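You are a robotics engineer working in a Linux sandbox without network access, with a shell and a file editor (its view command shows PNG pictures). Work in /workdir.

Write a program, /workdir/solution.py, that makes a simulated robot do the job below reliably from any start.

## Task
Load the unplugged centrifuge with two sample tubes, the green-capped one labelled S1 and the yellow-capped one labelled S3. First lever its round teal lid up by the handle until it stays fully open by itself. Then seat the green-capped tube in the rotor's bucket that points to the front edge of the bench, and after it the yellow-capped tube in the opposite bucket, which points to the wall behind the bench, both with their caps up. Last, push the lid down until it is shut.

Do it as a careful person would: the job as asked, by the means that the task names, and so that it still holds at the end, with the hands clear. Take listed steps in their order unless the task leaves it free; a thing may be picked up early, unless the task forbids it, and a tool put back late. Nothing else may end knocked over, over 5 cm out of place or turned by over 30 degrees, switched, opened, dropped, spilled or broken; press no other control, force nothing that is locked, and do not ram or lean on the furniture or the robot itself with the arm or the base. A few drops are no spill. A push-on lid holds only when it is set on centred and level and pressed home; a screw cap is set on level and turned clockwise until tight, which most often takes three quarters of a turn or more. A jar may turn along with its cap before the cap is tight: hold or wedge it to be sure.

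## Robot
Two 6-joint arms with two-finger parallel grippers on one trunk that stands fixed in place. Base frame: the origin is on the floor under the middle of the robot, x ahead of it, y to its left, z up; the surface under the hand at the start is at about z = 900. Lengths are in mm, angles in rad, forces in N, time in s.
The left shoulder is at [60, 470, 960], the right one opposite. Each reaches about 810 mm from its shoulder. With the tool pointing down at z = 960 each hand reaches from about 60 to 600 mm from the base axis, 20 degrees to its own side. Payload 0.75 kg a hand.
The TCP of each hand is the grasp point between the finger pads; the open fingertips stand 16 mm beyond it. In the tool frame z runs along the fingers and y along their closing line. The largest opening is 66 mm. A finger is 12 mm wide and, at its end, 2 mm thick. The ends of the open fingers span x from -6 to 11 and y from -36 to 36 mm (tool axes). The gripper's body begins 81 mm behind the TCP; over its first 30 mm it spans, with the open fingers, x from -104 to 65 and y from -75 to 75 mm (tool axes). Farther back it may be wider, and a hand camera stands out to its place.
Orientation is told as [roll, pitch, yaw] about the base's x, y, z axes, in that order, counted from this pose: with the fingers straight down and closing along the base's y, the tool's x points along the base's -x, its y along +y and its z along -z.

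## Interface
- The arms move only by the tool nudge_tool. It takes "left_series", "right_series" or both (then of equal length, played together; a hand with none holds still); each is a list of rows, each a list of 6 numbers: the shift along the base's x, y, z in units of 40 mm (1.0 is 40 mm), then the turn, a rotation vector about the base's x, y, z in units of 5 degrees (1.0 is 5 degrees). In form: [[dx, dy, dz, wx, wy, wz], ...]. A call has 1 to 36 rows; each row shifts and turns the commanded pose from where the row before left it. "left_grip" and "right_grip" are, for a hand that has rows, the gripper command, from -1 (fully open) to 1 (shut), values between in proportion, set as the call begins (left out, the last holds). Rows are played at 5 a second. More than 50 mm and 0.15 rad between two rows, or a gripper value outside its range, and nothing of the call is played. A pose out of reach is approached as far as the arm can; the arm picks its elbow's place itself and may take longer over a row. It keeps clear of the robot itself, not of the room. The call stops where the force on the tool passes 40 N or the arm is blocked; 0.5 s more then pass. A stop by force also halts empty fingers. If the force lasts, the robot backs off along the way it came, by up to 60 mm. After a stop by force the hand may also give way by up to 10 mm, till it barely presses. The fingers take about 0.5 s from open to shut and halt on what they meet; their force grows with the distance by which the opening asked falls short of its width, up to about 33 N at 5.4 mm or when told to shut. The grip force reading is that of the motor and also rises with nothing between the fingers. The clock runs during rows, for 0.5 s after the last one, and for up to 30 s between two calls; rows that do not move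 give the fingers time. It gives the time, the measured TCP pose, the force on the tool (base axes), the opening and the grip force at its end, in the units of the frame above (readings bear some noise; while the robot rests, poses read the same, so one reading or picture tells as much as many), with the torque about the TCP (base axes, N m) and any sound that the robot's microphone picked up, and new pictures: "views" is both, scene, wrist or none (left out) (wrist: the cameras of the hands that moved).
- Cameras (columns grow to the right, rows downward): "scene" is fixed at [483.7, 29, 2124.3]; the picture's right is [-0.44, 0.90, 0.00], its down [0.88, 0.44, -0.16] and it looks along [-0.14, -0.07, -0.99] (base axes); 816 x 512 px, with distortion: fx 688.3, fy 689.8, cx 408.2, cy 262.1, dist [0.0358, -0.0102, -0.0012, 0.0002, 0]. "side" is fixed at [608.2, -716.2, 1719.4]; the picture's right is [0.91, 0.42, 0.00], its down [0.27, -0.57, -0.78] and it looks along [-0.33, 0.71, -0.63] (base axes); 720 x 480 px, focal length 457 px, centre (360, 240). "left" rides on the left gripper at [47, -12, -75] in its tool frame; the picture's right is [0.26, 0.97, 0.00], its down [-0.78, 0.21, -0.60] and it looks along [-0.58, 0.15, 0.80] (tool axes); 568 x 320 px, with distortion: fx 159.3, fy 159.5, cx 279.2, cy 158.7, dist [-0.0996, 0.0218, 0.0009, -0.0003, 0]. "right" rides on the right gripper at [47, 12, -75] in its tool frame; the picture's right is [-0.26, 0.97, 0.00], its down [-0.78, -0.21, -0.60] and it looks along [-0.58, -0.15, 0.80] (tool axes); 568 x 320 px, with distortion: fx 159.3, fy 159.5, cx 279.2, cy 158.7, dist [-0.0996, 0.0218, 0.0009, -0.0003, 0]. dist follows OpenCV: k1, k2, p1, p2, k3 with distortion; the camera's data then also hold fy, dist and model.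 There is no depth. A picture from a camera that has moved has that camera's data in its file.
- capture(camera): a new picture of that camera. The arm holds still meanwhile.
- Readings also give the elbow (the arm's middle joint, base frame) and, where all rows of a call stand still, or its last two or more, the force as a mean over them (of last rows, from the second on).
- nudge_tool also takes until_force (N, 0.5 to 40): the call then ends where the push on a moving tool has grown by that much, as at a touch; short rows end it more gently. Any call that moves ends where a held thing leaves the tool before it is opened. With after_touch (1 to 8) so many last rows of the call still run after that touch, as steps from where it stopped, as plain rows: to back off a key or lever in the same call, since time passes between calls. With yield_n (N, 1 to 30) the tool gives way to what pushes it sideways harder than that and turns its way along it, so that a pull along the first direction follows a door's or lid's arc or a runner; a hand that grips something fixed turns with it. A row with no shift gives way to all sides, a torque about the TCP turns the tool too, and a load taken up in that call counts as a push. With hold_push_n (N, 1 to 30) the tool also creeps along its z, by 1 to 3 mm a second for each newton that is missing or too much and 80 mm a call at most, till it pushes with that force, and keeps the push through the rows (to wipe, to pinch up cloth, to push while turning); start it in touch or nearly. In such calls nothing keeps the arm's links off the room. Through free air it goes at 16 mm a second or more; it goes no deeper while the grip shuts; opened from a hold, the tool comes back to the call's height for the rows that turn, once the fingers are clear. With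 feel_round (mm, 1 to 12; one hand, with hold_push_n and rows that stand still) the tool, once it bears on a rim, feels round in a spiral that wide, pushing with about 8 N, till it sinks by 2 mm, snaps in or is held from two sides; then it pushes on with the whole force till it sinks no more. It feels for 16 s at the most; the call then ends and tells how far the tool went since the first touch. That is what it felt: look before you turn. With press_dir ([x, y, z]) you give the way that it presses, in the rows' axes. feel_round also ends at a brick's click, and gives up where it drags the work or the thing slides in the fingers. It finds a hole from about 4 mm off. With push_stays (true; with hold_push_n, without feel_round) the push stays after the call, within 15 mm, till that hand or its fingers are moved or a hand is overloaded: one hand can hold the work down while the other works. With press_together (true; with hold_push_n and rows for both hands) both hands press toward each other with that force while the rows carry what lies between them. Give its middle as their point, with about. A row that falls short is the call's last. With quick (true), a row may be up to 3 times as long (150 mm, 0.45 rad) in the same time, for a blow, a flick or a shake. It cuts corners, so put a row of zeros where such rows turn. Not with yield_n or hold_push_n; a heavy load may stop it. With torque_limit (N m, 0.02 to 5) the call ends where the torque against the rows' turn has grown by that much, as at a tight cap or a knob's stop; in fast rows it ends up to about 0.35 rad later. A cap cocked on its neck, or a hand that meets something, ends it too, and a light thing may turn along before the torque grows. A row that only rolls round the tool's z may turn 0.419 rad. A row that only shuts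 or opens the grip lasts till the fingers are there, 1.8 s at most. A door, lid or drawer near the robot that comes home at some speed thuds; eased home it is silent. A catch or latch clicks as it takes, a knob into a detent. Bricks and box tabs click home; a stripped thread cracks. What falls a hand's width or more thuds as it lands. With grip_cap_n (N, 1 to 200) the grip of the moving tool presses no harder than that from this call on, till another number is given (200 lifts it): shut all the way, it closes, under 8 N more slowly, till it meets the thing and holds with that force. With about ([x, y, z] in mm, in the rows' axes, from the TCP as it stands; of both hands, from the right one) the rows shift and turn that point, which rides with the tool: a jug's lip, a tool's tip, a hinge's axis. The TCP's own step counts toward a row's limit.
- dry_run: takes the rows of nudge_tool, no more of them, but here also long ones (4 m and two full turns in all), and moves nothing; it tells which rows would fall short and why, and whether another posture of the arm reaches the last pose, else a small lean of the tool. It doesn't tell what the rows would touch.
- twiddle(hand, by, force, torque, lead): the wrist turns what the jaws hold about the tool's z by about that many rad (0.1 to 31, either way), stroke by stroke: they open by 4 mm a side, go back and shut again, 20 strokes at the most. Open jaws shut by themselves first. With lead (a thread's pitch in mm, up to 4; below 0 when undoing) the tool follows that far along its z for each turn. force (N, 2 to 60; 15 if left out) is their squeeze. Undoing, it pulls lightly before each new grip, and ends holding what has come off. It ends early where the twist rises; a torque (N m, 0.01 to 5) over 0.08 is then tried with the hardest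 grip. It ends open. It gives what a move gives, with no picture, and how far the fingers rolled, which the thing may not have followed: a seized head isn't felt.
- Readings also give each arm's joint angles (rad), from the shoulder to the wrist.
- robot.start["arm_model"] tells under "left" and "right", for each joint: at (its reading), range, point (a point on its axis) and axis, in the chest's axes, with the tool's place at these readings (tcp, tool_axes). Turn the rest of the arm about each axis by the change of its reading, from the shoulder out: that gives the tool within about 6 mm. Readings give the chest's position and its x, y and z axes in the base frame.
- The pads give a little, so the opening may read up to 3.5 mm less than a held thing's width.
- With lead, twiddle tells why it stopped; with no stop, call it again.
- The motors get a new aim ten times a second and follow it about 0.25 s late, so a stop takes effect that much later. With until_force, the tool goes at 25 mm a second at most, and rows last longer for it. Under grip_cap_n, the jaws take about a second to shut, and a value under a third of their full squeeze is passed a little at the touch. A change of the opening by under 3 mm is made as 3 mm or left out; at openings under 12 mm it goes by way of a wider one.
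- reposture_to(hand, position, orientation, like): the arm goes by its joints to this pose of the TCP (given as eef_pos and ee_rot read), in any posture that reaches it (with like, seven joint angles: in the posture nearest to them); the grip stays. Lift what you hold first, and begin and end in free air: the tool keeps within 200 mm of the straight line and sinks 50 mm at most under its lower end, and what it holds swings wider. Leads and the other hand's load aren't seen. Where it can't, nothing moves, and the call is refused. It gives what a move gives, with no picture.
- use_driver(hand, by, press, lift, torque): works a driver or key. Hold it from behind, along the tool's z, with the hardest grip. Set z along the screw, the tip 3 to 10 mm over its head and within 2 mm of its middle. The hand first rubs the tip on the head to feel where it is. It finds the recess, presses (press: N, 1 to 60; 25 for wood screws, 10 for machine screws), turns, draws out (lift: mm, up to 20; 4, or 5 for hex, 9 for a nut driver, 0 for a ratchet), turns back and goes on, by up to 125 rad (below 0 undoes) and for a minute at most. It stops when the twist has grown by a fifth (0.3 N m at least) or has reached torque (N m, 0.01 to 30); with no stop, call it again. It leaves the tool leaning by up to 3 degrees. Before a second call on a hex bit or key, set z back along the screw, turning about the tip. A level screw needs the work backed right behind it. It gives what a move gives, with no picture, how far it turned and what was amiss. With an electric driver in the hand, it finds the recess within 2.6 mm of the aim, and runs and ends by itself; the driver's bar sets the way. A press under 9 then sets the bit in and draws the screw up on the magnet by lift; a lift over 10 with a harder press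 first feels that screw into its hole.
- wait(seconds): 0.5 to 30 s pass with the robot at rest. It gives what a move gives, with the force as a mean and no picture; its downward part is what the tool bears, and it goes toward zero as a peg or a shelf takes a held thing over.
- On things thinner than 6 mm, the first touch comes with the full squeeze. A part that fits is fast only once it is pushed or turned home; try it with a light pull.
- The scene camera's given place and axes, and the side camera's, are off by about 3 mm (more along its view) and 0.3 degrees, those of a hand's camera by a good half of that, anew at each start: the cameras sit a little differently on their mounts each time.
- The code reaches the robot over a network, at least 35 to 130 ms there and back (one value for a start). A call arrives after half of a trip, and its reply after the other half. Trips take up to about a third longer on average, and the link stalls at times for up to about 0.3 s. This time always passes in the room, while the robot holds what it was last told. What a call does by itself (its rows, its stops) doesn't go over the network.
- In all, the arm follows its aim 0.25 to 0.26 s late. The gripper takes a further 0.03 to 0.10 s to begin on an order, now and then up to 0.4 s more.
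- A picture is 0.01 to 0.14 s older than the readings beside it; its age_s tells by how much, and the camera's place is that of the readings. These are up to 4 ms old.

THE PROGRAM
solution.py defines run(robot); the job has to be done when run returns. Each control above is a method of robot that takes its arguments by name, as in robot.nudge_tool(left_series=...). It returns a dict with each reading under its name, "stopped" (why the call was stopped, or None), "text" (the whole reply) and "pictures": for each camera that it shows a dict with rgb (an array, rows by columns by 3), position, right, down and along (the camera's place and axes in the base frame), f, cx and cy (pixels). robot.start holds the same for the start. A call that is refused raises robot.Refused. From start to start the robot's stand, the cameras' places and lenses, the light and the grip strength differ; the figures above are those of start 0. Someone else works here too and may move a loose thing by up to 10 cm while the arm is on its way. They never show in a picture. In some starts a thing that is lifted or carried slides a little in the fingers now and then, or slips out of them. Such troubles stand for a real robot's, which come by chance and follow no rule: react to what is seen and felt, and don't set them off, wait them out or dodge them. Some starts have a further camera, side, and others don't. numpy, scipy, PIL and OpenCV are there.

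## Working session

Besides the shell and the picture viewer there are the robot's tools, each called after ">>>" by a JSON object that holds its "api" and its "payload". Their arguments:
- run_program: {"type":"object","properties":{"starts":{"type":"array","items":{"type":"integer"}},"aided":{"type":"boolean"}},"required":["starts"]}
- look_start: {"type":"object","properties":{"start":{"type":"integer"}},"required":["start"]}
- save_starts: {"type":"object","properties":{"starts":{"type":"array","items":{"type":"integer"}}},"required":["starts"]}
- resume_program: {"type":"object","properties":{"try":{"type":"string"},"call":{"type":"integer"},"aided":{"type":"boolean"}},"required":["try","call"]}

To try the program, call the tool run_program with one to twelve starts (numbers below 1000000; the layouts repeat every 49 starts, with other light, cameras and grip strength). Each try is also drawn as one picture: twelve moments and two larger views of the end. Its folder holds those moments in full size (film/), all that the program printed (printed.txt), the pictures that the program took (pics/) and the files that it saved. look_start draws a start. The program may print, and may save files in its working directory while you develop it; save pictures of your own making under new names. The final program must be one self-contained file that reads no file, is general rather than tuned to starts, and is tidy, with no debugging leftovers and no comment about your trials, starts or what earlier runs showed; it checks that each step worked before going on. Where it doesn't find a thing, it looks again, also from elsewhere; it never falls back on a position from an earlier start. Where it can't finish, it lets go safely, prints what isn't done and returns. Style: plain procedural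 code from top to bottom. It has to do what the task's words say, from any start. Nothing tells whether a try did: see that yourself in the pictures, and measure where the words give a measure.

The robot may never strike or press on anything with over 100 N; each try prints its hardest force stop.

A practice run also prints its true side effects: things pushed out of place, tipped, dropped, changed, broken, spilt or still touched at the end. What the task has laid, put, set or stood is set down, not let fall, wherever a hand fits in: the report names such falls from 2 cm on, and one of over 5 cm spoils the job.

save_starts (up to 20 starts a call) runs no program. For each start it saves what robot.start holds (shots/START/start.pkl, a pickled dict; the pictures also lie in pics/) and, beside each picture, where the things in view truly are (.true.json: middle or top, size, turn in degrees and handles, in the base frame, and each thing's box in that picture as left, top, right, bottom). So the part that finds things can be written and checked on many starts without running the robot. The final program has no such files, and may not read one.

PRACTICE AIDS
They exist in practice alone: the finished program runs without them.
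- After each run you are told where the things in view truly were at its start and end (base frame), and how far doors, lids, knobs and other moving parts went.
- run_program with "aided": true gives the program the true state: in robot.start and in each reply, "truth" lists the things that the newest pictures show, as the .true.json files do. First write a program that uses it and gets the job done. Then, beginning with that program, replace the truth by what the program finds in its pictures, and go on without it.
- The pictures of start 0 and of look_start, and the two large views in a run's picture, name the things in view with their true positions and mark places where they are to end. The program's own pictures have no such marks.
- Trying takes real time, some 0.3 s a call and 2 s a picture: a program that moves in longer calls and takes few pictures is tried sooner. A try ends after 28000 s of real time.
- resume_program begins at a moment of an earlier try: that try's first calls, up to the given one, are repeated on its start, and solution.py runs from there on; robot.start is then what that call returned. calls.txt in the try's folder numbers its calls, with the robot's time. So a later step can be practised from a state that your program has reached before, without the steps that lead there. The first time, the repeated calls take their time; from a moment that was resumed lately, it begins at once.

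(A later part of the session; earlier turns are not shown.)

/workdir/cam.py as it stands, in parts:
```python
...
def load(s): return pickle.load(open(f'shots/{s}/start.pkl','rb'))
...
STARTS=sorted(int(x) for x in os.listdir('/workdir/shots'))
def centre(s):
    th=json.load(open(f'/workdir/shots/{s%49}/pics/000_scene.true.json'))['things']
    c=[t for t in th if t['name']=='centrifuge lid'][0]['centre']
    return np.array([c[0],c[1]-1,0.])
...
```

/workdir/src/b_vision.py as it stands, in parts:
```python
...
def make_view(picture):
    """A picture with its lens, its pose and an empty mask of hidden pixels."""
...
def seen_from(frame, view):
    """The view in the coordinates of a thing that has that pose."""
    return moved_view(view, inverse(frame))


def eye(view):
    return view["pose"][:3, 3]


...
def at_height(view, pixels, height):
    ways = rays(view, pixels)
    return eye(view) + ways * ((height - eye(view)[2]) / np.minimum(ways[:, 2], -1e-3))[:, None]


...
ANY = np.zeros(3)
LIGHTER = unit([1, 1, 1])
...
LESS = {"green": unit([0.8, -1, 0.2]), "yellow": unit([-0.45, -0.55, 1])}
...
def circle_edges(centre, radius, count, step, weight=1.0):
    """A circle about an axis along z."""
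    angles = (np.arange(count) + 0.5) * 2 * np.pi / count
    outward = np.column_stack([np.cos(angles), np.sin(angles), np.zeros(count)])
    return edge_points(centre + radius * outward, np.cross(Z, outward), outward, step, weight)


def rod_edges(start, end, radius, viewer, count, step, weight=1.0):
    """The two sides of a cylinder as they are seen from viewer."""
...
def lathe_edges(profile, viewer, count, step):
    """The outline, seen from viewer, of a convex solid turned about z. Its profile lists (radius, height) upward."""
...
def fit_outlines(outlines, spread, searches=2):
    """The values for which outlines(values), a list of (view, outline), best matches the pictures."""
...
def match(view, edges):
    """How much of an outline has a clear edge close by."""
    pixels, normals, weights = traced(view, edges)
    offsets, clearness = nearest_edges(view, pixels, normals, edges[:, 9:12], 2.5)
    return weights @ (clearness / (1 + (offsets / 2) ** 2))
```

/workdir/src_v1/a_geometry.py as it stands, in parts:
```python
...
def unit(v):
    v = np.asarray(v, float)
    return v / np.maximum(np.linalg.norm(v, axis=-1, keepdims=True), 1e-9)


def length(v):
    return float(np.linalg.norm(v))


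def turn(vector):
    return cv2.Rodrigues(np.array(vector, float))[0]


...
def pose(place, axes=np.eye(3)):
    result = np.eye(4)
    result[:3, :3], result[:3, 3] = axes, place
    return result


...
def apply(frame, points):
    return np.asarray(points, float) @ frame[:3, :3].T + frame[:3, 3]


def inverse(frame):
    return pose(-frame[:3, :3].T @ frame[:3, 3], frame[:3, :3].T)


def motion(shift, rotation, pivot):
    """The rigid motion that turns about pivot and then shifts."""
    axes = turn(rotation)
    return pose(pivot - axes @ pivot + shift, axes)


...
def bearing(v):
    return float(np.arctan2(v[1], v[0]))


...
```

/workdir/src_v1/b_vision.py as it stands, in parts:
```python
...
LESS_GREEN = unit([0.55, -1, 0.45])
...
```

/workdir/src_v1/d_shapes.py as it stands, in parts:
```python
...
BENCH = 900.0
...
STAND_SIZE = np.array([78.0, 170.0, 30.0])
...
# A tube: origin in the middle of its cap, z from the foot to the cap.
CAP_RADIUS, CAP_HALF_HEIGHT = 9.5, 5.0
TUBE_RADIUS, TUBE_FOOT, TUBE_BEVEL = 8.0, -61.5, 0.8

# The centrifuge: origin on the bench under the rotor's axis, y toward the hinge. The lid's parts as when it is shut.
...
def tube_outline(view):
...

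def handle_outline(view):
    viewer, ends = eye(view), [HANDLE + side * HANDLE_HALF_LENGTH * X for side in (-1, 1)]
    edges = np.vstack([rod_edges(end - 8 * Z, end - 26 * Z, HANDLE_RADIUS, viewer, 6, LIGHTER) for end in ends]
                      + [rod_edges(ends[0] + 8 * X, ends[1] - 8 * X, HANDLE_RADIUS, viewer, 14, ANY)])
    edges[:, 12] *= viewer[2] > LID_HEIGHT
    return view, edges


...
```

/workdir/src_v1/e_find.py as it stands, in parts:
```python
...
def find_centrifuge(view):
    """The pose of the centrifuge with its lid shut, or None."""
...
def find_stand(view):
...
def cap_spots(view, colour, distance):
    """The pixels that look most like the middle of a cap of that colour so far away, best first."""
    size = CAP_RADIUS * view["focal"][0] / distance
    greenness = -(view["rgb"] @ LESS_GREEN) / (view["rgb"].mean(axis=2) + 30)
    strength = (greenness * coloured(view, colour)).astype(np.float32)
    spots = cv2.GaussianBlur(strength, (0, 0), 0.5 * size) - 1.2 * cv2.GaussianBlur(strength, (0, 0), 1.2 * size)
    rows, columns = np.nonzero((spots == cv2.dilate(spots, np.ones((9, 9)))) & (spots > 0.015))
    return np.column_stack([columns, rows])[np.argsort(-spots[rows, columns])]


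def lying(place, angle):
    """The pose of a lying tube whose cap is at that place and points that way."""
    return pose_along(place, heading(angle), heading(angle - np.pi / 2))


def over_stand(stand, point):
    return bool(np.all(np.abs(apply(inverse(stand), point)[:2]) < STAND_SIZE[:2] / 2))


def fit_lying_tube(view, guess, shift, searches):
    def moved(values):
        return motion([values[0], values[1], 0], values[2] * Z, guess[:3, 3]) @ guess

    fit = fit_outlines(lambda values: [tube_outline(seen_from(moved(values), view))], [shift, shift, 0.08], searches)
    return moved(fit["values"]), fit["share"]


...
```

```bash
cd /workdir && cat src/h_tubes.py src/i_run.py
```

```text
# ---------------------------------------------------------------- the tubes
# Only the right hand reaches the stand and only the left one both buckets, so each tube is handed over.

BODY_HOLD = 44.0                    # how far from its cap the right hand takes a tube
TIP_CLEARANCE = 2.0
TUBE_GRIP = 25
SEATED = BUCKET_FLOOR - BUCKET_TOP


def holding(arm):
    return TUBE_RADIUS < arm["opening"] < 2 * CAP_RADIUS + 3


def body_hold(tilt):
    """A tube's pose in the tool's frame when it is taken from above with the tool tilted toward its foot."""
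    way = X * np.cos(tilt) - Z * np.sin(tilt)
    depth = FINGER_TIP - (TUBE_RADIUS - TIP_CLEARANCE - 6 * abs(np.sin(tilt))) / np.cos(tilt)
    return pose_along([PAD[0], 0, depth] + BODY_HOLD * way, way, Y)


def cap_hold(tilt):
    """A tube's pose in the tool's frame when it hangs upright by its cap from a tool with that tilt."""
    return pose_along(PAD, -X * np.sin(tilt) - Z * np.cos(tilt), Y)


def hover_over(arm, tube, hold, stand):
    """Brings the hand above the place of a lying tube. Tells whether it has seen the stand where it should be."""
    target = tube if over_stand(stand, apply(tube, -BODY_HOLD * Z)) else lying(apply(stand, [-45, 0, 40]), np.pi)
    swing(arm, target @ inverse(hold) @ pose([-15, 0, -90]))
    arm["doubt"] = max(arm["doubt"], 0.7)
    seen = locate_hand(arm, look(arm), stand_outline, stand, 0.45)
    if seen and target is not tube:
        swing(arm, tube @ inverse(hold) @ pose([-15, 0, -90]))
    return seen


def pick_tube(arm, tube, stand):
    """Lifts a lying tube. Gives its pose in the tool's frame, or None."""
    holds = [body_hold(tilt) for tilt in np.radians([12, 16, 20, 24, 28, 6, 0, -6, -12])]
    hold = min(holds, key=lambda hold: max(stretch(arm, tube @ inverse(hold)), 565))
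    grip(arm, FULL_OPENING)
    if stretch(arm, tube @ inverse(hold)) > WRIST_REACH or not hover_over(arm, tube, hold, stand):
        return None
    for distance in (35, 8, 0):
        view = look(arm)
        locate_hand(arm, hiding(view, placed(inverse(arm["pose"]) @ tube, tube_solids())), stand_outline, stand, 0.45)
        tube, share = fit_lying_tube(moved_view(view, arm["pose"]), tube, 1.5 + 0.1 * distance, 2)
        grasp = backed(tube @ inverse(hold), distance)
        if share < 0.3:
            return None
        if distance == 8:
            grip(arm, 36)
        if distance > 0:
            settle(arm, grasp, 8, 1.5 + 0.1 * distance)
    home_in(arm, grasp, 0.9)
    grip(arm, 0, TUBE_GRIP)
    DBG(arm, grasp, 'gripped')
    hold = inverse(arm["pose"]) @ tube
    slide(arm, backed(raised(arm["pose"], 30), 50), 10)
    if not holding(arm):
        return None
    seen, share = fit_held_tube(look(arm), hold, 2, 0.06)
    return seen if share > 0.3 else hold


def put_back(arm, tube, hold, stand):
    """Lays the tube down where it was taken from."""
    hover_over(arm, tube, hold, stand)
    settle(arm, raised(tube @ inverse(hold), 10), 8, 2)
    home_in(arm, raised(tube @ inverse(hold), 1.5), 1.5)
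    grip(arm, 36)
    slide(arm, backed(arm["pose"], 70), 10)


def upright(machine, side, height):
    """The pose of a tube with its foot so far above the mouth of the bucket on that side (-1 front, 1 back).
    It is turned so that the wrist which holds it stays off the open lid."""
    cap = apply(machine["rotor"], [side * BUCKET_ORBIT, 0, BUCKET_TOP + height - TUBE_FOOT])
    return pose_along(cap, Z, heading(bearing(machine["body"][:3, 1]) - np.radians(20)))


def seating_hold(arm, machine, side):
    """The hold on the cap with the steepest tool that reaches the bucket at ease."""
    holds = [cap_hold(tilt) for tilt in np.radians(np.arange(38, 55, 2))]
    return min(holds, key=lambda hold: max(stretch(arm, upright(machine, side, SEATED) @ inverse(hold)), 555))


def taking_pose(arm, machine, shift=0):
    place = apply(machine["body"], [-70 - shift, -140 - shift, 230])
    return leaning(place, bearing(place - arm["shoulder"]), np.radians(68), np.radians(45))


def meet(right, left, machine, giving):
    """Brings the left hand beside the centrifuge, where the right one reaches the pose giving from it at ease."""
    poses = [taking_pose(left, machine, shift) for shift in (0, 10, 20, 30, 40)]
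    swing(left, min(poses, key=lambda tool: max(stretch(left, tool), stretch(right, tool @ giving), 565)))


def hand_over(right, left, machine, given, wanted):
    """Brings the cap of the tube in the right hand between the left fingers. Gives its pose in these, or None."""
    giving = wanted @ inverse(given)
    grip(left, 50)
    meet(right, left, machine, giving)
    swing(right, backed(left["pose"], -65) @ giving)
    for distance, doubt in ((25, 10), (0, 4), (0, 2), (0, 2), (0, 2)):
        hold, share = fit_held_tube(look(left), inverse(left["pose"]) @ right["pose"] @ given, doubt, 0.06)
        if share < 0.3 or not holding(right):
            slide(right, backed(left["pose"], -65) @ giving)
            return None
        believe(right, left["pose"] @ hold @ inverse(given))
        goal, miss = backed(left["pose"], -distance) @ giving, length(hold[:3, 3] - PAD)
        DBG(right, goal, 'miss %.1f' % miss)
        if miss < 1.5:
            break
        elif miss < 6:
            creep(right, goal, given[:3, 3])
        else:
            settle(right, goal, 8, 1 + 0.1 * distance, given[:3, 3])
    grip(left, 0, TUBE_GRIP)
    DBG(left, None, 'gripped')
    if not holding(left):
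        grip(left, 50)
        slide(right, backed(left["pose"], -65) @ giving)
        return None
    grip(right, 40)
    slide(right, right["pose"] @ pose([-45, 0, -45]), 10)
    seen, share = fit_held_tube(look(left), hold, 2, 0.06)
    return seen if share > 0.3 else hold


def hand_back(right, left, machine, given, hold):
    """Takes the tube from the left hand into the right one again."""
    giving = hold @ inverse(given)
    grip(right, 40)
    meet(right, left, machine, giving)
    swing(right, left["pose"] @ giving @ pose([-45, 0, -45]))
    settle(right, left["pose"] @ giving, 8, 1.5)
    grip(right, 0, TUBE_GRIP)
    grip(left if holding(right) else right, 50)
    slide(right, backed(left["pose"], -65) @ giving)


def look_into_chamber(arm, machine, hold):
    """Corrects the hand's pose and the rotor's angle by the hand's picture of the chamber. Gives the picture."""
    view, spread = look(arm), hand_spread(arm)
    clear = hiding(view, placed(hold, tube_solids()), 2)

    def state(values):
        return displaced(arm["pose"], spread @ values[:6]), machine["rotor"] @ pose(0, turn(values[6] * Z))

    def outlines(values):
        tool, rotor = state(values)
        return [chamber_outline(seen_from(rotor, moved_view(clear, tool)))]

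    fit = fit_outlines(outlines, [1] * 6 + [0.03], 3)
    if fit["share"] < 0.35:
        return None
    tool, machine["rotor"] = state(fit["values"])
    believe(arm, tool)
    return view


def lower_tube(arm, machine, side, hold):
    """Steers the tube's foot into the bucket and down to its floor. Gives whether it got there, and the hold."""
    pushes = 0
    for _ in range(30):
        view = look_into_chamber(arm, machine, hold)
        if view is None or not holding(arm):
            break
        seen, share = fit_held_tube(view, hold, 2, 0.06)
        if share > 0.4 and length(apply(seen, TUBE_FOOT * Z) - apply(hold, TUBE_FOOT * Z)) > 2.5:
            hold = seen
        foot = apply(hold, TUBE_FOOT * Z)
        offset = apply(arm["pose"], foot) - apply(upright(machine, side, 0), TUBE_FOOT * Z)
        aside, height = length(offset[:2]), offset[2]
        DBG(arm, None, 'foot %s seen %s %.2f' % (offset, apply(seen, TUBE_FOOT * Z) - foot, share))
        if height < SEATED + 6 and aside < 5:
            return True, hold
        if height > 25 or (height > 8 and aside > 4):
            settle(arm, upright(machine, side, 15) @ inverse(hold), 8, 2, foot)
            continue
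        if height < -2 and aside < 5:
            aim = max(height - 12, SEATED + 3)
        elif height < 7 and aside < 1 and pushes < 2:
            aim, pushes = -7, pushes + 1
        else:
            aim, pushes = 4, 0
        if aim > 0 and height < 1.5:
            creep(arm, raised(arm["pose"], 7 - height), foot)
        else:
            creep(arm, upright(machine, side, aim) @ inverse(hold), foot, 3)
    return False, hold


def seat_tube(arm, machine, side, hold):
    """Stands the tube in the bucket on that side and lifts the hand off. Gives the hold that it had last."""
    above = upright(machine, side, 80) @ pose(0, turn(-0.2 * Y))
    slide(arm, raised(arm["pose"], 25))
    slide(arm, above @ inverse(hold))
    down, hold = lower_tube(arm, machine, side, hold)
    if down:
        grip(arm, 32)
    foot = apply(hold, TUBE_FOOT * Z)
    for goal in [raised(arm["pose"], height) for height in (12, 24, 36)]:
        creep(arm, goal, foot)
    slide(arm, above @ inverse(hold), 10)
    return hold


def tube_seated(view, machine, colour, side):
    """Whether the picture shows the cap of that colour where it is when its tube stands in the bucket."""
    tube = upright(machine, side, SEATED)
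    pixels = project(view, apply(tube, drum(0.6 * CAP_RADIUS, -2, 2)))[0][None]
    return sample(coloured(view, colour).astype(np.uint8), pixels, cv2.INTER_NEAREST).mean() > 0.3


def load_tube(right, left, machine, colour, side):
    for _ in range(5):
        tube, stand = survey_tube(right, colour)
        if tube is None:
            return False
        given = pick_tube(right, tube, stand)
        hold = None if given is None else hand_over(right, left, machine, given, seating_hold(left, machine, side))
        if hold is not None:
            swing(right, right["tool"])
            hold = seat_tube(left, machine, side, hold)
        if holding(left):
            hand_back(right, left, machine, given, hold)
        if holding(right):
            put_back(right, tube, given, stand)
        swing(right, right["tool"])
        swing(left, backed(taking_pose(left, machine), 150))
        if holding(left) or not survey_centrifuge(left, machine):
            return False
        if tube_seated(scene_view(left["robot"]), machine, colour, side):
            return True
    return False

# ---------------------------------------------------------------- the job

def do_job(left, right, undone):
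    """Takes the steps in their order and strikes each from the list once it has been checked."""
    machine = {}
    if not survey_centrifuge(left, machine) or not open_lid(left, machine):
        return
    undone.pop(0)
    pass_over_lid(left, backed(taking_pose(left, machine), 150))
    for colour, side in (("green", -1), ("yellow", 1)):
        DBG and checkpoint(colour, L=left, R=right, M=machine)
        if not load_tube(right, left, machine, colour, side):
            return
        undone.pop(0)
    DBG and checkpoint('shut', L=left, R=right, M=machine)
    if shut_lid(left, machine):
        undone.pop(0)
        swing(left, raised(left["tool"], 50))


def run(robot):
    left, right = make_arm(robot, "left"), make_arm(robot, "right")
    undone = ["open the lid", "seat the green-capped tube", "seat the yellow-capped tube", "shut the lid"]
    try:
        do_job(left, right, undone)
    except (RuntimeError, robot.Refused) as trouble:
        print("Stopped:", trouble)
    print("Not done: " + ", ".join(undone) if undone else "Done: both tubes are seated and the lid is shut.")
```

```bash
cd /workdir && cat x23.py; echo ------; cat x24.py; echo ------; cat dv.py; echo ------; cat dev/harness.py; echo -----; cat build.py; echo ----; cat x7.py; ls dev; cat pr.sh
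```

```text
from dv import *
H=[h for h in pickle.load(open('held3.pkl','rb'))]
P=dict(liq=-53.6,lr=7.0,fw=1,lw=1,fstep=ANY,lstep=ANY,fr=7.2,cw=1,cr=9.5,tr=8.0,sw=1,top=5.0,low=-5.0,topr=8.7)
def tube_outline(view,colour):
    viewer=eye(view)
    cap=lathe_edges([(P['cr'],P['low']),(P['cr'],P.get('up',4.2))],viewer,36,LESS[colour])
    top_seen=unit(viewer)[2]>0.2
    cap[:,12]*=P['cw']*((cap[:,2]<0)|(not top_seen))
    foot=lathe_edges([(P['fr'],TUBE_FOOT),(TUBE_RADIUS,0)],viewer,24,P['fstep'])[:24];foot[:,12]*=P['fw']
    liq=lathe_edges([(P['lr'],P['liq']),(P['lr'],0)],viewer,24,P['lstep'])[:24];liq[:,12]*=P['lw']*(liq[:,6:9]@unit(viewer*[1,1,0])>0.5)
    return view,np.vstack([cap,foot,liq,circle_edges(P['top']*Z,P['topr'],24,ANY,top_seen*P.get('tw',1)),rod_edges(-4*Z,4*Z,P['cr'],viewer,5,LESS[colour]),rod_edges(-8*Z,(TUBE_FOOT+4)*Z,P['tr'],viewer,16,ANY,P['sw'])])
def fit(view,colour,guess,spread,searches):
    moved=lambda v:guess@pose(v[:3],turn([v[3],v[4],0]))
    f=fit_outlines(lambda v:[tube_outline(seen_from(moved(v),view),colour)],spread,searches)
    return moved(f['values']),f
last=None;F=[]
for h in H:
    h['colour']='green' if h['run']!=last else 'yellow';last=h['run']
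    D=h['data'][1:4] if h['run']=='019_start10' else [d for d in h['data'][1:] if 'pose2' in d][:6]
    cap=np.mean([apply(inverse(d['pose2']),d['cap']) for d in D],0);mid=np.mean([apply(inverse(d['pose2']),d['mid']) for d in D],0)
    h['true']=pose_along(cap,cap-mid,Y);h['R']=D[0]['pose2'][:3,:3]
    for k,v in enumerate([h['first']]+[d['view'] for d in h['data'][:3]]):
        if k or h['run']!='019_start10': F.append((h,k,dict(v,rgb=v['rgb'].astype(np.float32))))
def err(h,T): return np.r_[h['R']@(T[:3,3]-h['true'][:3,3]),h['R']@(apply(T,-61.5*Z)-apply(h['true'],-61.5*Z))]
def test(tag,**kw):
    old=dict(P);P.update(kw)
    E=np.array([err(h,fit(v,h['colour'],h['true'],[2,2,2,.06,.1],0)[0]) for h,k,v in F]);K=np.array([k for _,k,_ in F])
    print(tag,'cap',E[:,[0,2]].mean(0).round(1),E[:,[0,2]].std(0).round(1),'foot',E[:,3:].mean(0).round(2),E[:,3:].std(0).round(2),'byk',[E[K==k,3].mean().round(1) for k in range(4)],[E[K==k,3].std().round(1) for k in range(4)],np.abs(E[:,3]).max().round(1))
    P.clear();P.update(old);return E
if __name__=='__main__':
    test('base');test('noliq',lw=0);test('nofoot',fw=0,lw=2);test('lighter',fstep=LIGHTER);test('liqdark',lstep=-LIGHTER,lw=2);test('notop',tw=0);test('sides.3',sw=.3)
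------
from x23 import *
P.update(fstep=LIGHTER,lstep=-LIGHTER,lw=2,fr=6.4,liq=-53.2)
G=np.array([h['true'][0,2]<-.7 for h,_,_ in F])
def t(tag,**k):
    E=test(tag+str(k),**k);print('     38:',E[~G].mean(0).round(1),E[~G].std(0).round(1),'52:',E[G].mean(0).round(1),E[G].std(0).round(1))
t('');t('',up=3.8);t('',up=4,topr=9.1,liq=-53,fr=6.2);t('',up=4,topr=9.3,liq=-53,fr=6.2);t('',up=4,topr=9.1,liq=-53,fr=6.2,sw=2);t('',up=4,topr=9.1,liq=-53,fr=6.2,lw=1.5,sw=.5)
------
import glob,os,sys,json,pickle,time

for f in sorted(glob.glob('/workdir/src/*.py')): exec(compile(open(f).read(),f,'exec'))
from mont import mont
from cam import loadpic,load,centre,STARTS
def draw(view,edges,s=2,im=None,col=(0,0,255)):
    if im is None:
        im=view['rgb'][:,:,::-1].copy(); im[view['hidden']>0]=im[view['hidden']>0]*0.8+(40,0,0)
        im=cv2.resize(im.clip(0,255).astype('uint8'),None,fx=s,fy=s,interpolation=cv2.INTER_CUBIC)
    px,n,w=traced(view,edges); ok=(w>0)&in_sight(view,px[None])[0]
    for u in (px[ok]+.5)*s-.5: cv2.circle(im,tuple(np.round(u*16).astype(int)),12,col,-1,cv2.LINE_AA,4)
    return im
class Replay:
    def __init__(s,run):
        s.d=f'/workdir/runs/{run}/';s.log=pickle.load(open(s.d+'log.pkl','rb'))
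        s.start=dict(s.log[0][3]);s.start['pictures']={c:loadpic(s.d+f'pics/000_{c}.png') for c in('left','right','scene')}
        s.n=0
    def file(s,n,cam): return sorted(glob.glob(s.d+f'pics/*_{cam}.png'))[s.pics(cam).index(n)]
    def capture(s,camera): return {'pictures':{camera:loadpic(s.file(s.n,camera))}}
    def pics(s,cam): return [0]+[e[0] for e in s.log if e[1]=='capture' and e[2]['camera']==cam]
    def look(s,arm,n):
        s.n=n
        for e in s.log:
            if e[0]<n and 'left_eef_pos' in e[3]: rep=e[3]
        take_reading(arm,rep);return look(arm)
------

# ======== development harness
import pickle, time, traceback
np.set_printoptions(precision=1,suppress=True,linewidth=200)
VERB=True;LOG=[];DEV={'truth':{}, 'n':0}
class Spy:
    def __init__(s,r):
        s.r=r;s.start=dict(r.start)
        if 'arm_model' not in s.start: s.start['arm_model']=AM0
        s.note('start',{},s.start)
    def note(s,name,kw,rep):
        for t in rep.get('truth',[]) or []: DEV['truth'].setdefault(t['name'],[])
        if rep.get('truth'):
            for n in set(t['name'] for t in rep['truth']): DEV['truth'][n]=[t for t in rep['truth'] if t['name']==n]
        DEV['last']=rep
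        if 'left_eef_pos' in rep: DEV['read']=rep
        LOG.append((DEV['n'],name,kw,{k:v for k,v in rep.items() if k!='pictures'}))
        snd=[l for l in rep['text'].split('\n') if 'sound' in l or 'hear' in l or 'microph' in l]
        if rep.get('stopped') or snd: print('  [%d] t=%s'%(DEV['n'],rep.get('time')),rep.get('stopped') or '',snd or '')
    def __getattr__(s,name):
        f=getattr(s.r,name)
        if name=='Refused' or not callable(f): return f
        def g(**kw):
            rep=f(**kw);DEV['n']+=1;s.note(name,kw,rep);return rep
        return g
def truth(n): return DEV['truth'].get(n,[])
def show(arm,goal=None,tag=''):
    d=difference(goal,arm['pose']) if goal is not None else np.zeros(6)
    print('[%d]'%DEV['n'],tag,arm['hand'][0],'t',DEV['read']['time'],arm['pose'][:3,3],*(('err',d[:3],np.degrees(d[3:])) if goal is not None else ()),'F',np.round(DEV['read'][arm['hand']+'_wrist_force']),'gap',arm['opening'],'q',np.round(arm['joints'],2).tolist())
DBG=show
def checkpoint(name,**kw):
    st={k:({a:b for a,b in v.items() if a!='robot'} if isinstance(v,dict) else v) for k,v in kw.items()}
    pickle.dump(st,open('state_%s.pkl'%name,'wb'));print('CHECKPOINT',name,DEV['n'])
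def restored(robot):
    st=pickle.loads(STATE)
    for v in st.values():
        if isinstance(v,dict) and 'hand' in v: v['robot']=robot
    return st
_believe=believe
def believe(arm,tool):
    d=difference(arm['pose'],tool);_believe(arm,tool)
    if VERB: print('    believe',arm['hand'][0],d[:3],np.degrees(d[3:]),'offsets',np.degrees(arm['offsets']),arm['error'][:3])
if 'run' in globals(): main=run
def run(robot):
    t=time.time()
    try: main(Spy(robot))
    except Exception: print(traceback.format_exc())
    pickle.dump(LOG,open('log.pkl','wb'))
    print('real',round(time.time()-t),'calls',DEV['n'])
    print('\n'*3000)
_fit=fit_outlines
def fit_outlines(outlines,spread,searches=2):
    f=_fit(outlines,spread,searches)
    if searches and DEV['n']:
        ims={}
        for view,edges in outlines(f['values']):
            k=id(view['rgb']);s=2
            if k not in ims:
                im=view['rgb'][:,:,::-1].copy();im[view['hidden']>0]=im[view['hidden']>0]*0.85+(25,0,0)
                ims[k]=cv2.resize(im.clip(0,255).astype('uint8'),None,fx=s,fy=s,interpolation=cv2.INTER_CUBIC)
            px,n,w=traced(view,edges);ok=(w>0)&in_sight(view,px[None])[0]
            for u in (px[ok]+.5)*s-.5: cv2.circle(ims[k],tuple(np.round(u*16).astype(int).tolist()),10,(0,0,255),-1,cv2.LINE_AA,4)
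        DEV['k']=DEV.get('k',0)+1
        for i,im in enumerate(ims.values()):
            cv2.putText(im,'%d share %.2f sup %.0f'%(DEV['n'],f['share'],f['support']),(420,400),0,0.6,(0,255,255),1)
            cv2.imwrite('fit_%03d_%03d_%d.jpg'%(DEV['n'],DEV['k'],i),im,[1,92])
        if VERB: print('    fit[%d] share %.2f sup %.0f'%(DEV['n'],f['share'],f['support']),f['values']/spread)
    return f
def tr(tag=''):
    print('   TRUTH',tag,[(t['centre'],t['tilt']) for t in truth('tube cap') if t['centre'][2]>945],[t['centre'] for t in truth('sample tube') if t['centre'][2]>945],[(t['centre'],t['now']) for t in truth('centrifuge rotor')])
-----
import sys,glob,pickle
s=''.join(open(f).read()+'\n' for f in sorted(glob.glob('/workdir/src/*.py'))).rstrip('\n')+'\n'
if len(sys.argv)>1:
    s+=open('/workdir/dev/harness.py').read()+'AM0='+repr(pickle.load(open('/workdir/shots/0/start.pkl','rb'))['arm_model'])+'\n'
    for a in sys.argv[1:]: s+=('STATE='+repr(open(a,'rb').read())+'\n') if a.endswith('.pkl') else open(f'/workdir/dev/{a}.py').read()
else: s=''.join(l for l in s.splitlines(True) if not l.lstrip().startswith('DBG'))
open('/workdir/solution.py','w').write(s); compile(s,'s','exec')
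----
from dv import *
for s in STARTS:
    v=make_view(load(s)['pictures']['scene']);C=centre(s);t=time.time()
    c=find_centrifuge(v);S=find_stand(v)
    if c is None or S is None: print(s,'NONE',c is None,S is None);continue
    w=hiding(v,placed(c,centrifuge_solids()),0)
    T=[find_lying_tube(w,k,S) for k in('green','yellow')]
    sh=lambda o,f:round(match(*o(seen_from(f,v)))/o(seen_from(f,v))[1][:,12].sum(),2)
    print(s,(c[:3,3]-C)[:2],round(np.degrees(bearing(c[:,0])),1),sh(lid_outline,c),(S[:3,3]-C+[0,310,0])[:2],round(np.degrees(bearing(S[:,0])),1),sh(stand_outline,S),*[t if t is None else (apply(inverse(S),t[:3,3]).round(1).tolist(),round(np.degrees(bearing(-t[:,2]))),float(sh(tube_outline,t))) for t in T],round(time.time()-t,1))
for s in [0,1,4,6,22,36]:
    v=make_view(loadpic(sorted(glob.glob(f'runs/013_start{s}/pics/*_scene.png'))[-1]))
    c=find_centrifuge(v);S=find_stand(v);w=hiding(v,placed(c,centrifuge_solids()),0)
    print(s,S[:3,3],*[t if t is None else (t[:3,3].round(1).tolist(),round(np.degrees(bearing(-t[:,2])))-90,float(sh(tube_outline,t))) for t in [find_lying_tube(w,k,S) for k in('green','yellow')]])
full.py
harness.py
lib0.py
p1.py
p2.py
p3.py
p4.py
p5.py
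p6.py
t1.py
t2.py
t3.py
t4.py
t5.py
t6.py
#!/bin/bash
grep . /workdir/runs/$1/printed.txt | tr -s ' ' | tr -d ',' | cut -c1-${2:-170}
```

```bash
cd /workdir && python - <<'E'
import re
p='src/d_shapes.py';s=open(p).read()
s=s.replace('''CAP_RADIUS, CAP_HALF_HEIGHT = 9.5, 5.0
TUBE_RADIUS, TUBE_FOOT, TUBE_BEVEL = 8.0, -61.5, 0.8
''','''CAP_RADIUS, CAP_HALF_HEIGHT, CAP_TOP_RADIUS = 9.5, 5.0, 9.2
CAP_PROFILE = [(CAP_RADIUS, -CAP_HALF_HEIGHT), (CAP_RADIUS, 3.8)]
TUBE_RADIUS, TUBE_FOOT, FOOT_RADIUS = 8.0, -61.5, 6.2
LIQUID_RADIUS, LIQUID_END = 7.0, -53.0
''')
a=s.index('def tube_outline');b=s.index('def handle_outline')
s=s[:a]+'''def tube_outline(view, colour):
    viewer = eye(view)
    top = circle_edges(CAP_HALF_HEIGHT * Z, CAP_TOP_RADIUS, 24, ANY, unit(viewer)[2] > 0.2)
    cap = lathe_edges(CAP_PROFILE, viewer, 36, LESS[colour])
    cap[:, 12] *= (cap[:, 2] < 0) | (top[0, 12] == 0)
    foot = lathe_edges([(FOOT_RADIUS, TUBE_FOOT), (TUBE_RADIUS, 0)], viewer, 24, LIGHTER)[:24]
    liquid = lathe_edges([(LIQUID_RADIUS, LIQUID_END), (LIQUID_RADIUS, 0)], viewer, 24, -LIGHTER)[:24]
    liquid[:, 12] *= 1.5 * (liquid[:, 6:9] @ unit(viewer * [1, 1, 0]) > 0.5)
    return view, np.vstack([top, cap, foot, liquid, rod_edges(-4 * Z, 4 * Z, CAP_RADIUS, viewer, 5, LESS[colour]),
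                            rod_edges(-8 * Z, (TUBE_FOOT + 4) * Z, TUBE_RADIUS, viewer, 16, ANY, 0.7)])


'''+s[b:]
open(p,'w').write(s)
p='src/e_find.py';s=open(p).read()
s=s.replace('''    greenness = -(view["rgb"] @ LESS_GREEN) / (view["rgb"].mean(axis=2) + 30)
''','''    greenness = view["rgb"] @ unit([-0.55, 1, -0.45]) / (view["rgb"].mean(axis=2) + 30)
''')
a=s.index('def fit_lying_tube')
s=s[:a]+'''def fit_lying_tube(view, colour, guess, shift, searches):
    def moved(values):
        return motion([values[0], values[1], 0], values[2] * Z, guess[:3, 3]) @ guess

    fit = fit_outlines(lambda values: [tube_outline(seen_from(moved(values), view), colour)],
                       [shift, shift, 0.08], searches)
    return moved(fit["values"]), fit["share"]


def find_lying_tube(view, colour, stand, within=350):
    """The pose of the tube of that colour on the stand or on the bench round it, or None."""
    guesses = []
    for pixel in cap_spots(view, colour, length(eye(view) - stand[:3, 3]))[:8]:
        for support in (0, STAND_SIZE[2]):
            cap = at_height(view, pixel, BENCH + support + TUBE_RADIUS)[0]
            tubes = [lying(cap, angle) for angle in np.radians(np.arange(0, 360, 4))]
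            tubes = [tube for tube in tubes if over_stand(stand, apply(tube, TUBE_FOOT / 2 * Z)) == (support > 0)]
            if length(cap - stand[:3, 3]) < within:
                guesses += [(match(*tube_outline(seen_from(tube, view), colour)), tube) for tube in tubes]
    fits = [fit_lying_tube(view, colour, guess, 2, 0) for _, guess in sorted(guesses, key=lambda entry: -entry[0])[:8]]
    return max(fits + [(None, 0.35)], key=lambda entry: entry[1])[0]


def fit_held_tube(view, colour, guess, spread, searches=3):
    """The pose of a tube in the air near guess, and the share of its outline that is seen.
    The spread is that of its shifts along its x, y and z and of its turns about its x and y."""
    def moved(values):
        return guess @ pose(values[:3], turn([values[3], values[4], 0]))

    fit = fit_outlines(lambda values: [tube_outline(seen_from(moved(values), view), colour)], spread, searches)
    return moved(fit["values"]), fit["share"]
'''
open(p,'w').write(s)
E
cat cam.py; cat > x7.py <<'E'
from dv import *
from multiprocessing import Pool
def truthof(s):
    f=glob.glob(f'shots/{s}/**/*scene*.true.json',recursive=True)
    return json.load(open(f[0])) if f else None
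def one(s):
    v=make_view(load(s)['pictures']['scene']);C=centre(s);t=time.time()
    c=find_centrifuge(v);S=find_stand(v)
    if c is None or S is None: return (s,'NONE',c is None,S is None)
    T=[find_lying_tube(v,k,S) for k in('green','yellow')]
    sh=lambda o,f,*a:round(float(match(*o(seen_from(f,v),*a))/o(seen_from(f,v),*a)[1][:,12].sum()),2)
    return (s,(c[:3,3]-C)[:2].round(1).tolist(),*[t if t is None else (apply(inverse(S),t[:3,3]).round(1).tolist(),round(np.degrees(bearing(-t[:,2]))),sh(tube_outline,t,k),round(float(fit_lying_tube(v,k,t,2,0)[1]),2)) for t,k in zip(T,('green','yellow'))])
if __name__=='__main__':
    with Pool(4) as p:
        for r in p.map(one,STARTS): print(*r)
E
nproc; time OMP_NUM_THREADS=1 python x7.py
```

```text
import numpy as np,cv2,pickle,json
def KD(p):
    K=np.array([[p['f'],0,p['cx']],[0,p.get('fy',p['f']),p['cy']],[0,0,1.]])
    return K,np.array(p.get('dist',[0]*5),float)
def RR(p): return np.array([p['right'],p['down'],p['along']],float)
def proj(p,P):
    P=np.atleast_2d(np.array(P,float)); K,D=KD(p)
    c=(P-np.array(p['position']))@RR(p).T
    return cv2.projectPoints(c,np.zeros(3),np.zeros(3),K,D)[0].reshape(-1,2)
def load(s): return pickle.load(open(f'shots/{s}/start.pkl','rb'))
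def loadpic(f):
    p=json.load(open(f.replace('.png','.json'))); p['rgb']=cv2.imread(f)[:,:,::-1].copy()
    for k in ['position','right','down','along']: p[k]=np.array(p[k],float)
    return p
def crop(p,P,w,h,s):
    u,v=proj(p,P)[0]
    M=np.array([[s,0,w/2-u*s],[0,s,h/2-v*s]])
    return cv2.warpAffine(p['rgb'][:,:,::-1],M,(w,h),flags=cv2.INTER_CUBIC)
import os
STARTS=sorted(int(x) for x in os.listdir('/workdir/shots'))
def centre(s):
    th=json.load(open(f'/workdir/shots/{s%49}/pics/000_scene.true.json'))['things']
    c=[t for t in th if t['name']=='centrifuge lid'][0]['centre']
    return np.array([c[0],c[1]-1,0.])
def rect(p,O,U,V,w,h):
    O,U,V=map(lambda a:np.array(a,float),(O,U,V))
    j,i=np.meshgrid(np.arange(w)-w/2,np.arange(h)-h/2)
    P=O+j.reshape(-1,1)*U+i.reshape(-1,1)*V
    c=(P-np.array(p['position']))@RR(p).T
    x=c[:,0]/c[:,2];y=c[:,1]/c[:,2];K,D=KD(p);r2=x*x+y*y
    k=1+D[0]*r2+D[1]*r2*r2
    u=(x*k+2*D[2]*x*y+D[3]*(r2+2*x*x))*K[0,0]+K[0,2];v=(y*k+D[2]*(r2+2*y*y)+2*D[3]*x*y)*K[1,1]+K[1,2]
    return cv2.remap(p['rgb'][:,:,::-1].copy(),u.reshape(h,w).astype('f'),v.reshape(h,w).astype('f'),cv2.INTER_CUBIC)
def grid(im,s,step=20):
    h,w=im.shape[:2]
    for k in range(-20,21):
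        x=int(w/2+k*step*s);y=int(h/2+k*step*s)
        if 0<=x<w: cv2.putText(im,str(k*step),(x-8,10),0,0.33,(0,0,255),1)
        if 0<=y<h: cv2.putText(im,str(k*step),(0,y+3),0,0.33,(0,0,255),1)
        for m in range(-20,21):
            cv2.circle(im,(x,int(h/2+m*step*s)),1,(0,0,255),-1)
    return im
def circ(c,r,a=(1,0,0),b=(0,1,0),n=60):
    t=np.linspace(0,2*np.pi,n)[:,None]
    return np.array(c,float)+r*np.cos(t)*np.array(a)+r*np.sin(t)*np.array(b)
def seg(a,b,n=12): return np.linspace(np.array(a,float),np.array(b,float),n)
def overlay(p,curves,s=2,col=(0,0,255),im=None):
    if im is None: im=cv2.resize(p['rgb'][:,:,::-1],None,fx=s,fy=s,interpolation=cv2.INTER_CUBIC)
    for c in curves:
        c=np.atleast_2d(c)
        q=(c-p['position'])@RR(p).T; ok=(q[:,2]>5)&(np.hypot(q[:,0],q[:,1])<2.4*q[:,2])
        if not ok.any(): continue
        for u in (proj(p,c[ok])+0.5)*s-0.5: cv2.circle(im,tuple(np.round(u*16).astype(int)),12,col,-1,cv2.LINE_AA,4)
    return im
def ray(p,uv):
    K,D=KD(p)
    x=cv2.undistortPointsIter(np.array(uv,float).reshape(-1,1,2),K,D,None,None,(3,50,1e-9)).reshape(-1,2)
    d=np.c_[x,np.ones(len(x))]@RR(p); return d/np.linalg.norm(d,axis=1)[:,None]
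def tri(obs):
    A=np.zeros((3,3));b=np.zeros(3)
    for p,uv in obs:
        d=ray(p,uv)[0];M=np.eye(3)-np.outer(d,d);A+=M;b+=M@p['position']
    return np.linalg.solve(A,b)
def onz(p,uv,z):
    d=ray(p,uv);return p['position']+d*((z-p['position'][2])/d[:,2])[:,None]
np.set_printoptions(precision=1,suppress=True,linewidth=200)
2
0 [-2.7, 0.3] ([-48.8, 59.8, 38.0], 1, 0.78, 0.56) ([-48.9, -60.3, 38.0], 1, 0.84, 0.65)
1 [-1.9, -1.0] ([-48.6, 59.2, 38.0], 5, 0.68, 0.38) ([-48.8, -60.1, 38.0], 0, 0.71, 0.49)
2 [1.8, -3.3] ([-48.2, 59.4, 38.0], 2, 0.73, 0.55) ([-48.6, -60.3, 38.0], 0, 0.78, 0.59)
3 [-6.0, 2.9] ([-48.3, 59.5, 38.0], 2, 0.75, 0.54) ([-48.6, -60.0, 38.0], 0, 0.84, 0.65)
4 [3.4, -2.7] ([-49.7, 59.6, 38.0], 7, 0.74, 0.49) ([-49.6, -60.8, 38.0], 7, 0.79, 0.56)
5 [-3.5, 3.3] ([-49.3, 59.9, 38.0], 6, 0.75, 0.5) ([-49.4, -60.3, 38.0], 0, 0.8, 0.58)
6 [-3.4, 1.6] ([-48.0, 59.1, 38.0], 2, 0.71, 0.54) ([-48.1, -60.4, 38.0], 2, 0.76, 0.55)
7 [6.9, 0.5] ([-48.4, 59.8, 38.0], 4, 0.74, 0.57) ([-48.6, -59.9, 38.0], 0, 0.82, 0.58)
8 [5.6, 1.5] ([-47.9, 60.1, 38.0], 3, 0.68, 0.5) ([-48.4, -60.7, 38.0], 1, 0.74, 0.52)
9 [-1.1, -1.9] ([-47.9, 60.0, 38.0], 1, 0.74, 0.55) ([-48.3, -60.2, 38.0], 1, 0.79, 0.59)
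10 [0.9, -0.7] ([-48.1, 59.7, 38.0], 2, 0.7, 0.51) ([-48.1, -59.7, 38.0], 1, 0.74, 0.56)
11 [-8.7, 4.1] ([-48.4, 58.9, 38.0], 7, 0.65, 0.41) ([-48.7, -60.1, 38.0], -1, 0.75, 0.51)
12 [-4.6, 1.2] ([-49.1, 59.8, 38.0], 5, 0.78, 0.54) ([-49.4, -60.1, 38.0], 0, 0.74, 0.56)
13 [3.5, 4.4] ([-48.6, 60.3, 38.0], 1, 0.72, 0.54) ([-48.8, -60.5, 38.0], 1, 0.8, 0.63)
14 [4.3, 0.0] ([-48.9, 59.8, 38.0], -1, 0.75, 0.54) ([-49.0, -60.0, 38.0], 0, 0.81, 0.63)
15 [-5.1, -1.1] ([-47.4, 59.5, 38.0], 4, 0.73, 0.52) ([-46.8, -61.7, 38.0], 12, 0.67, 0.44)
16 [5.5, 1.8] ([-48.7, 60.2, 38.0], 1, 0.73, 0.49) ([-49.3, -61.0, 38.0], 1, 0.75, 0.5)
17 [2.4, 1.8] ([-48.6, 59.9, 38.0], -1, 0.71, 0.53) ([-49.0, -60.3, 38.0], 1, 0.8, 0.58)
18 [0.1, 0.1] ([-48.1, 59.3, 38.0], 1, 0.66, 0.48) ([-48.4, -60.4, 38.0], 0, 0.74, 0.53)
19 [-2.3, 3.2] ([-48.3, 58.8, 38.0], 8, 0.66, 0.42) ([-48.4, -60.0, 38.0], 1, 0.7, 0.48)
20 [-4.5, -5.7] ([-47.4, 59.8, 38.0], 0, 0.78, 0.59) ([-47.8, -61.6, 38.0], 2, 0.76, 0.48)
21 [4.4, -0.0] ([-47.6, 60.2, 38.0], 4, 0.72, 0.52) ([-48.6, -61.7, 38.0], 2, 0.68, 0.4)
22 [2.4, 4.2] ([-47.2, 59.7, 38.0], 5, 0.7, 0.52) ([-47.5, -60.0, 38.0], 4, 0.64, 0.42)
23 [-5.2, -0.7] ([-47.3, 59.7, 38.0], 0, 0.74, 0.55) ([-47.4, -58.3, 38.0], -2, 0.72, 0.47)
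24 [-5.5, 7.0] ([-48.9, 60.3, 38.0], -3, 0.71, 0.53) ([-49.1, -59.9, 38.0], -3, 0.78, 0.56)
25 [3.4, -4.8] ([-47.6, 60.0, 38.0], 3, 0.67, 0.47) ([-48.2, -60.4, 38.0], 0, 0.71, 0.48)
26 [3.1, -0.5] ([-48.5, 59.7, 38.0], -2, 0.69, 0.49) ([-48.4, -60.1, 38.0], 1, 0.73, 0.52)
27 [1.2, 1.9] ([-48.7, 59.5, 38.0], 2, 0.73, 0.53) ([-49.0, -60.2, 38.0], 2, 0.82, 0.63)
28 [-0.9, -1.6] ([-48.5, 59.8, 38.0], 3, 0.76, 0.58) ([-48.6, -59.8, 38.0], 0, 0.84, 0.65)
29 [-0.8, -1.5] ([-48.9, 59.7, 38.0], 0, 0.8, 0.59) ([-49.3, -60.2, 38.0], 0, 0.8, 0.62)
30 [-5.9, -2.3] ([-48.2, 60.0, 38.0], 2, 0.79, 0.61) ([-48.4, -59.2, 38.0], -4, 0.79, 0.57)
31 [6.1, -3.6] ([-47.8, 58.9, 38.0], 2, 0.74, 0.54) ([-47.6, -60.7, 38.0], 1, 0.73, 0.53)
32 [0.6, -3.2] ([-47.6, 59.7, 38.0], -3, 0.7, 0.48) ([-48.2, -59.5, 38.0], 2, 0.72, 0.47)
33 [2.9, 4.7] ([-47.8, 59.7, 38.0], 0, 0.71, 0.54) ([-48.2, -59.5, 38.0], 0, 0.8, 0.62)
34 [2.9, 3.6] ([-49.6, 60.2, 38.0], -2, 0.69, 0.42) ([-48.8, -60.2, 38.0], 0, 0.77, 0.5)
35 [0.8, 1.3] ([-47.6, 60.1, 38.0], -3, 0.69, 0.45) ([-47.7, -58.9, 38.0], -4, 0.7, 0.45)
36 [-3.7, 1.0] ([-48.4, 60.1, 38.0], -2, 0.72, 0.45) ([-48.6, -59.9, 38.0], 1, 0.8, 0.54)
37 [-7.3, -3.9] ([-48.8, 59.7, 38.0], -2, 0.67, 0.45) ([-48.6, -60.2, 38.0], 1, 0.72, 0.53)
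38 [6.5, -0.3] ([-48.0, 59.5, 38.0], 2, 0.75, 0.56) ([-48.1, -60.4, 38.0], 0, 0.74, 0.55)
39 [-1.5, 1.2] ([-47.9, 59.3, 38.0], 2, 0.76, 0.6) ([-48.1, -60.3, 38.0], 1, 0.8, 0.62)
40 [0.8, 2.4] ([-48.8, 60.1, 38.0], 0, 0.71, 0.49) ([-48.7, -60.9, 38.0], 1, 0.75, 0.54)
41 [11.0, -5.5] ([-49.2, 60.3, 38.0], -2, 0.72, 0.46) ([-48.9, -59.7, 38.0], -3, 0.73, 0.5)
42 [2.6, 1.6] ([-48.0, 60.6, 38.0], 0, 0.76, 0.57) ([-48.1, -57.7, 38.0], -3, 0.73, 0.51)
43 [-7.1, -4.7] ([-47.6, 60.0, 38.0], -2, 0.73, 0.51) ([-47.5, -59.9, 38.0], -1, 0.69, 0.44)
44 [-4.7, 1.3] ([-48.8, 60.1, 38.0], -4, 0.64, 0.44) ([-48.7, -60.0, 38.0], -1, 0.74, 0.47)
45 [4.4, 2.1] ([-48.4, 59.5, 38.0], -1, 0.67, 0.47) ([-49.2, -60.1, 38.0], -16, 0.69, 0.44)
46 [1.4, 1.2] ([-48.3, 59.9, 38.0], -2, 0.75, 0.56) ([-48.3, -60.3, 38.0], 2, 0.79, 0.57)
47 [-3.9, -3.3] ([-48.7, 60.2, 38.0], -3, 0.77, 0.56) ([-49.5, -59.8, 38.0], -1, 0.79, 0.58)
48 [2.5, 3.9] ([-47.9, 59.9, 38.0], 0, 0.74, 0.51) ([-48.2, -60.0, 38.0], 0, 0.77, 0.58)
49 [6.6, 1.5] ([-47.7, 59.9, 38.0], -3, 0.72, 0.52) ([-47.9, -61.9, 38.0], 2, 0.71, 0.48)
50 [-5.3, -5.6] ([-48.6, 60.1, 38.0], -2, 0.63, 0.44) ([-49.4, -60.3, 38.0], 3, 0.69, 0.47)
51 [3.0, 1.5] ([-48.7, 59.9, 38.0], -1, 0.62, 0.4) ([-48.6, -60.0, 38.0], -2, 0.65, 0.48)
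53 [3.9, 5.9] ([-48.1, 60.2, 38.0], 2, 0.71, 0.56) ([-48.3, -60.4, 38.0], 2, 0.76, 0.6)
98 [7.4, -0.3] ([-47.6, 60.1, 38.0], -1, 0.72, 0.51) ([-47.7, -58.3, 38.0], -2, 0.71, 0.49)
99 [1.5, -1.0] ([-48.6, 60.0, 38.0], -2, 0.69, 0.46) ([-48.8, -60.1, 38.0], 0, 0.74, 0.52)
100 [-3.0, -13.0] ([-49.1, 60.4, 38.0], 1, 0.75, 0.49) ([-49.4, -60.4, 38.0], 0, 0.81, 0.58)
102 [-5.4, -1.1] ([-47.3, 59.9, 38.0], -1, 0.71, 0.49) ([-48.3, -60.0, 38.0], -1, 0.72, 0.5)
1000 [-4.6, -2.9] ([-48.5, 59.6, 38.0], 6, 0.68, 0.44) ([-48.8, -60.2, 38.0], 0, 0.71, 0.47)
5001 [-0.2, 3.3] ([-48.9, 60.3, 38.0], -2, 0.73, 0.53) ([-48.8, -60.4, 38.0], 1, 0.8, 0.58)
77777 [-3.5, -0.5] ([-50.3, 59.6, 38.0], 3, 0.72, 0.42) ([-49.7, -59.9, 38.0], -1, 0.8, 0.53)
real	1m14.955s
user	2m19.841s
sys	0m5.810s
```

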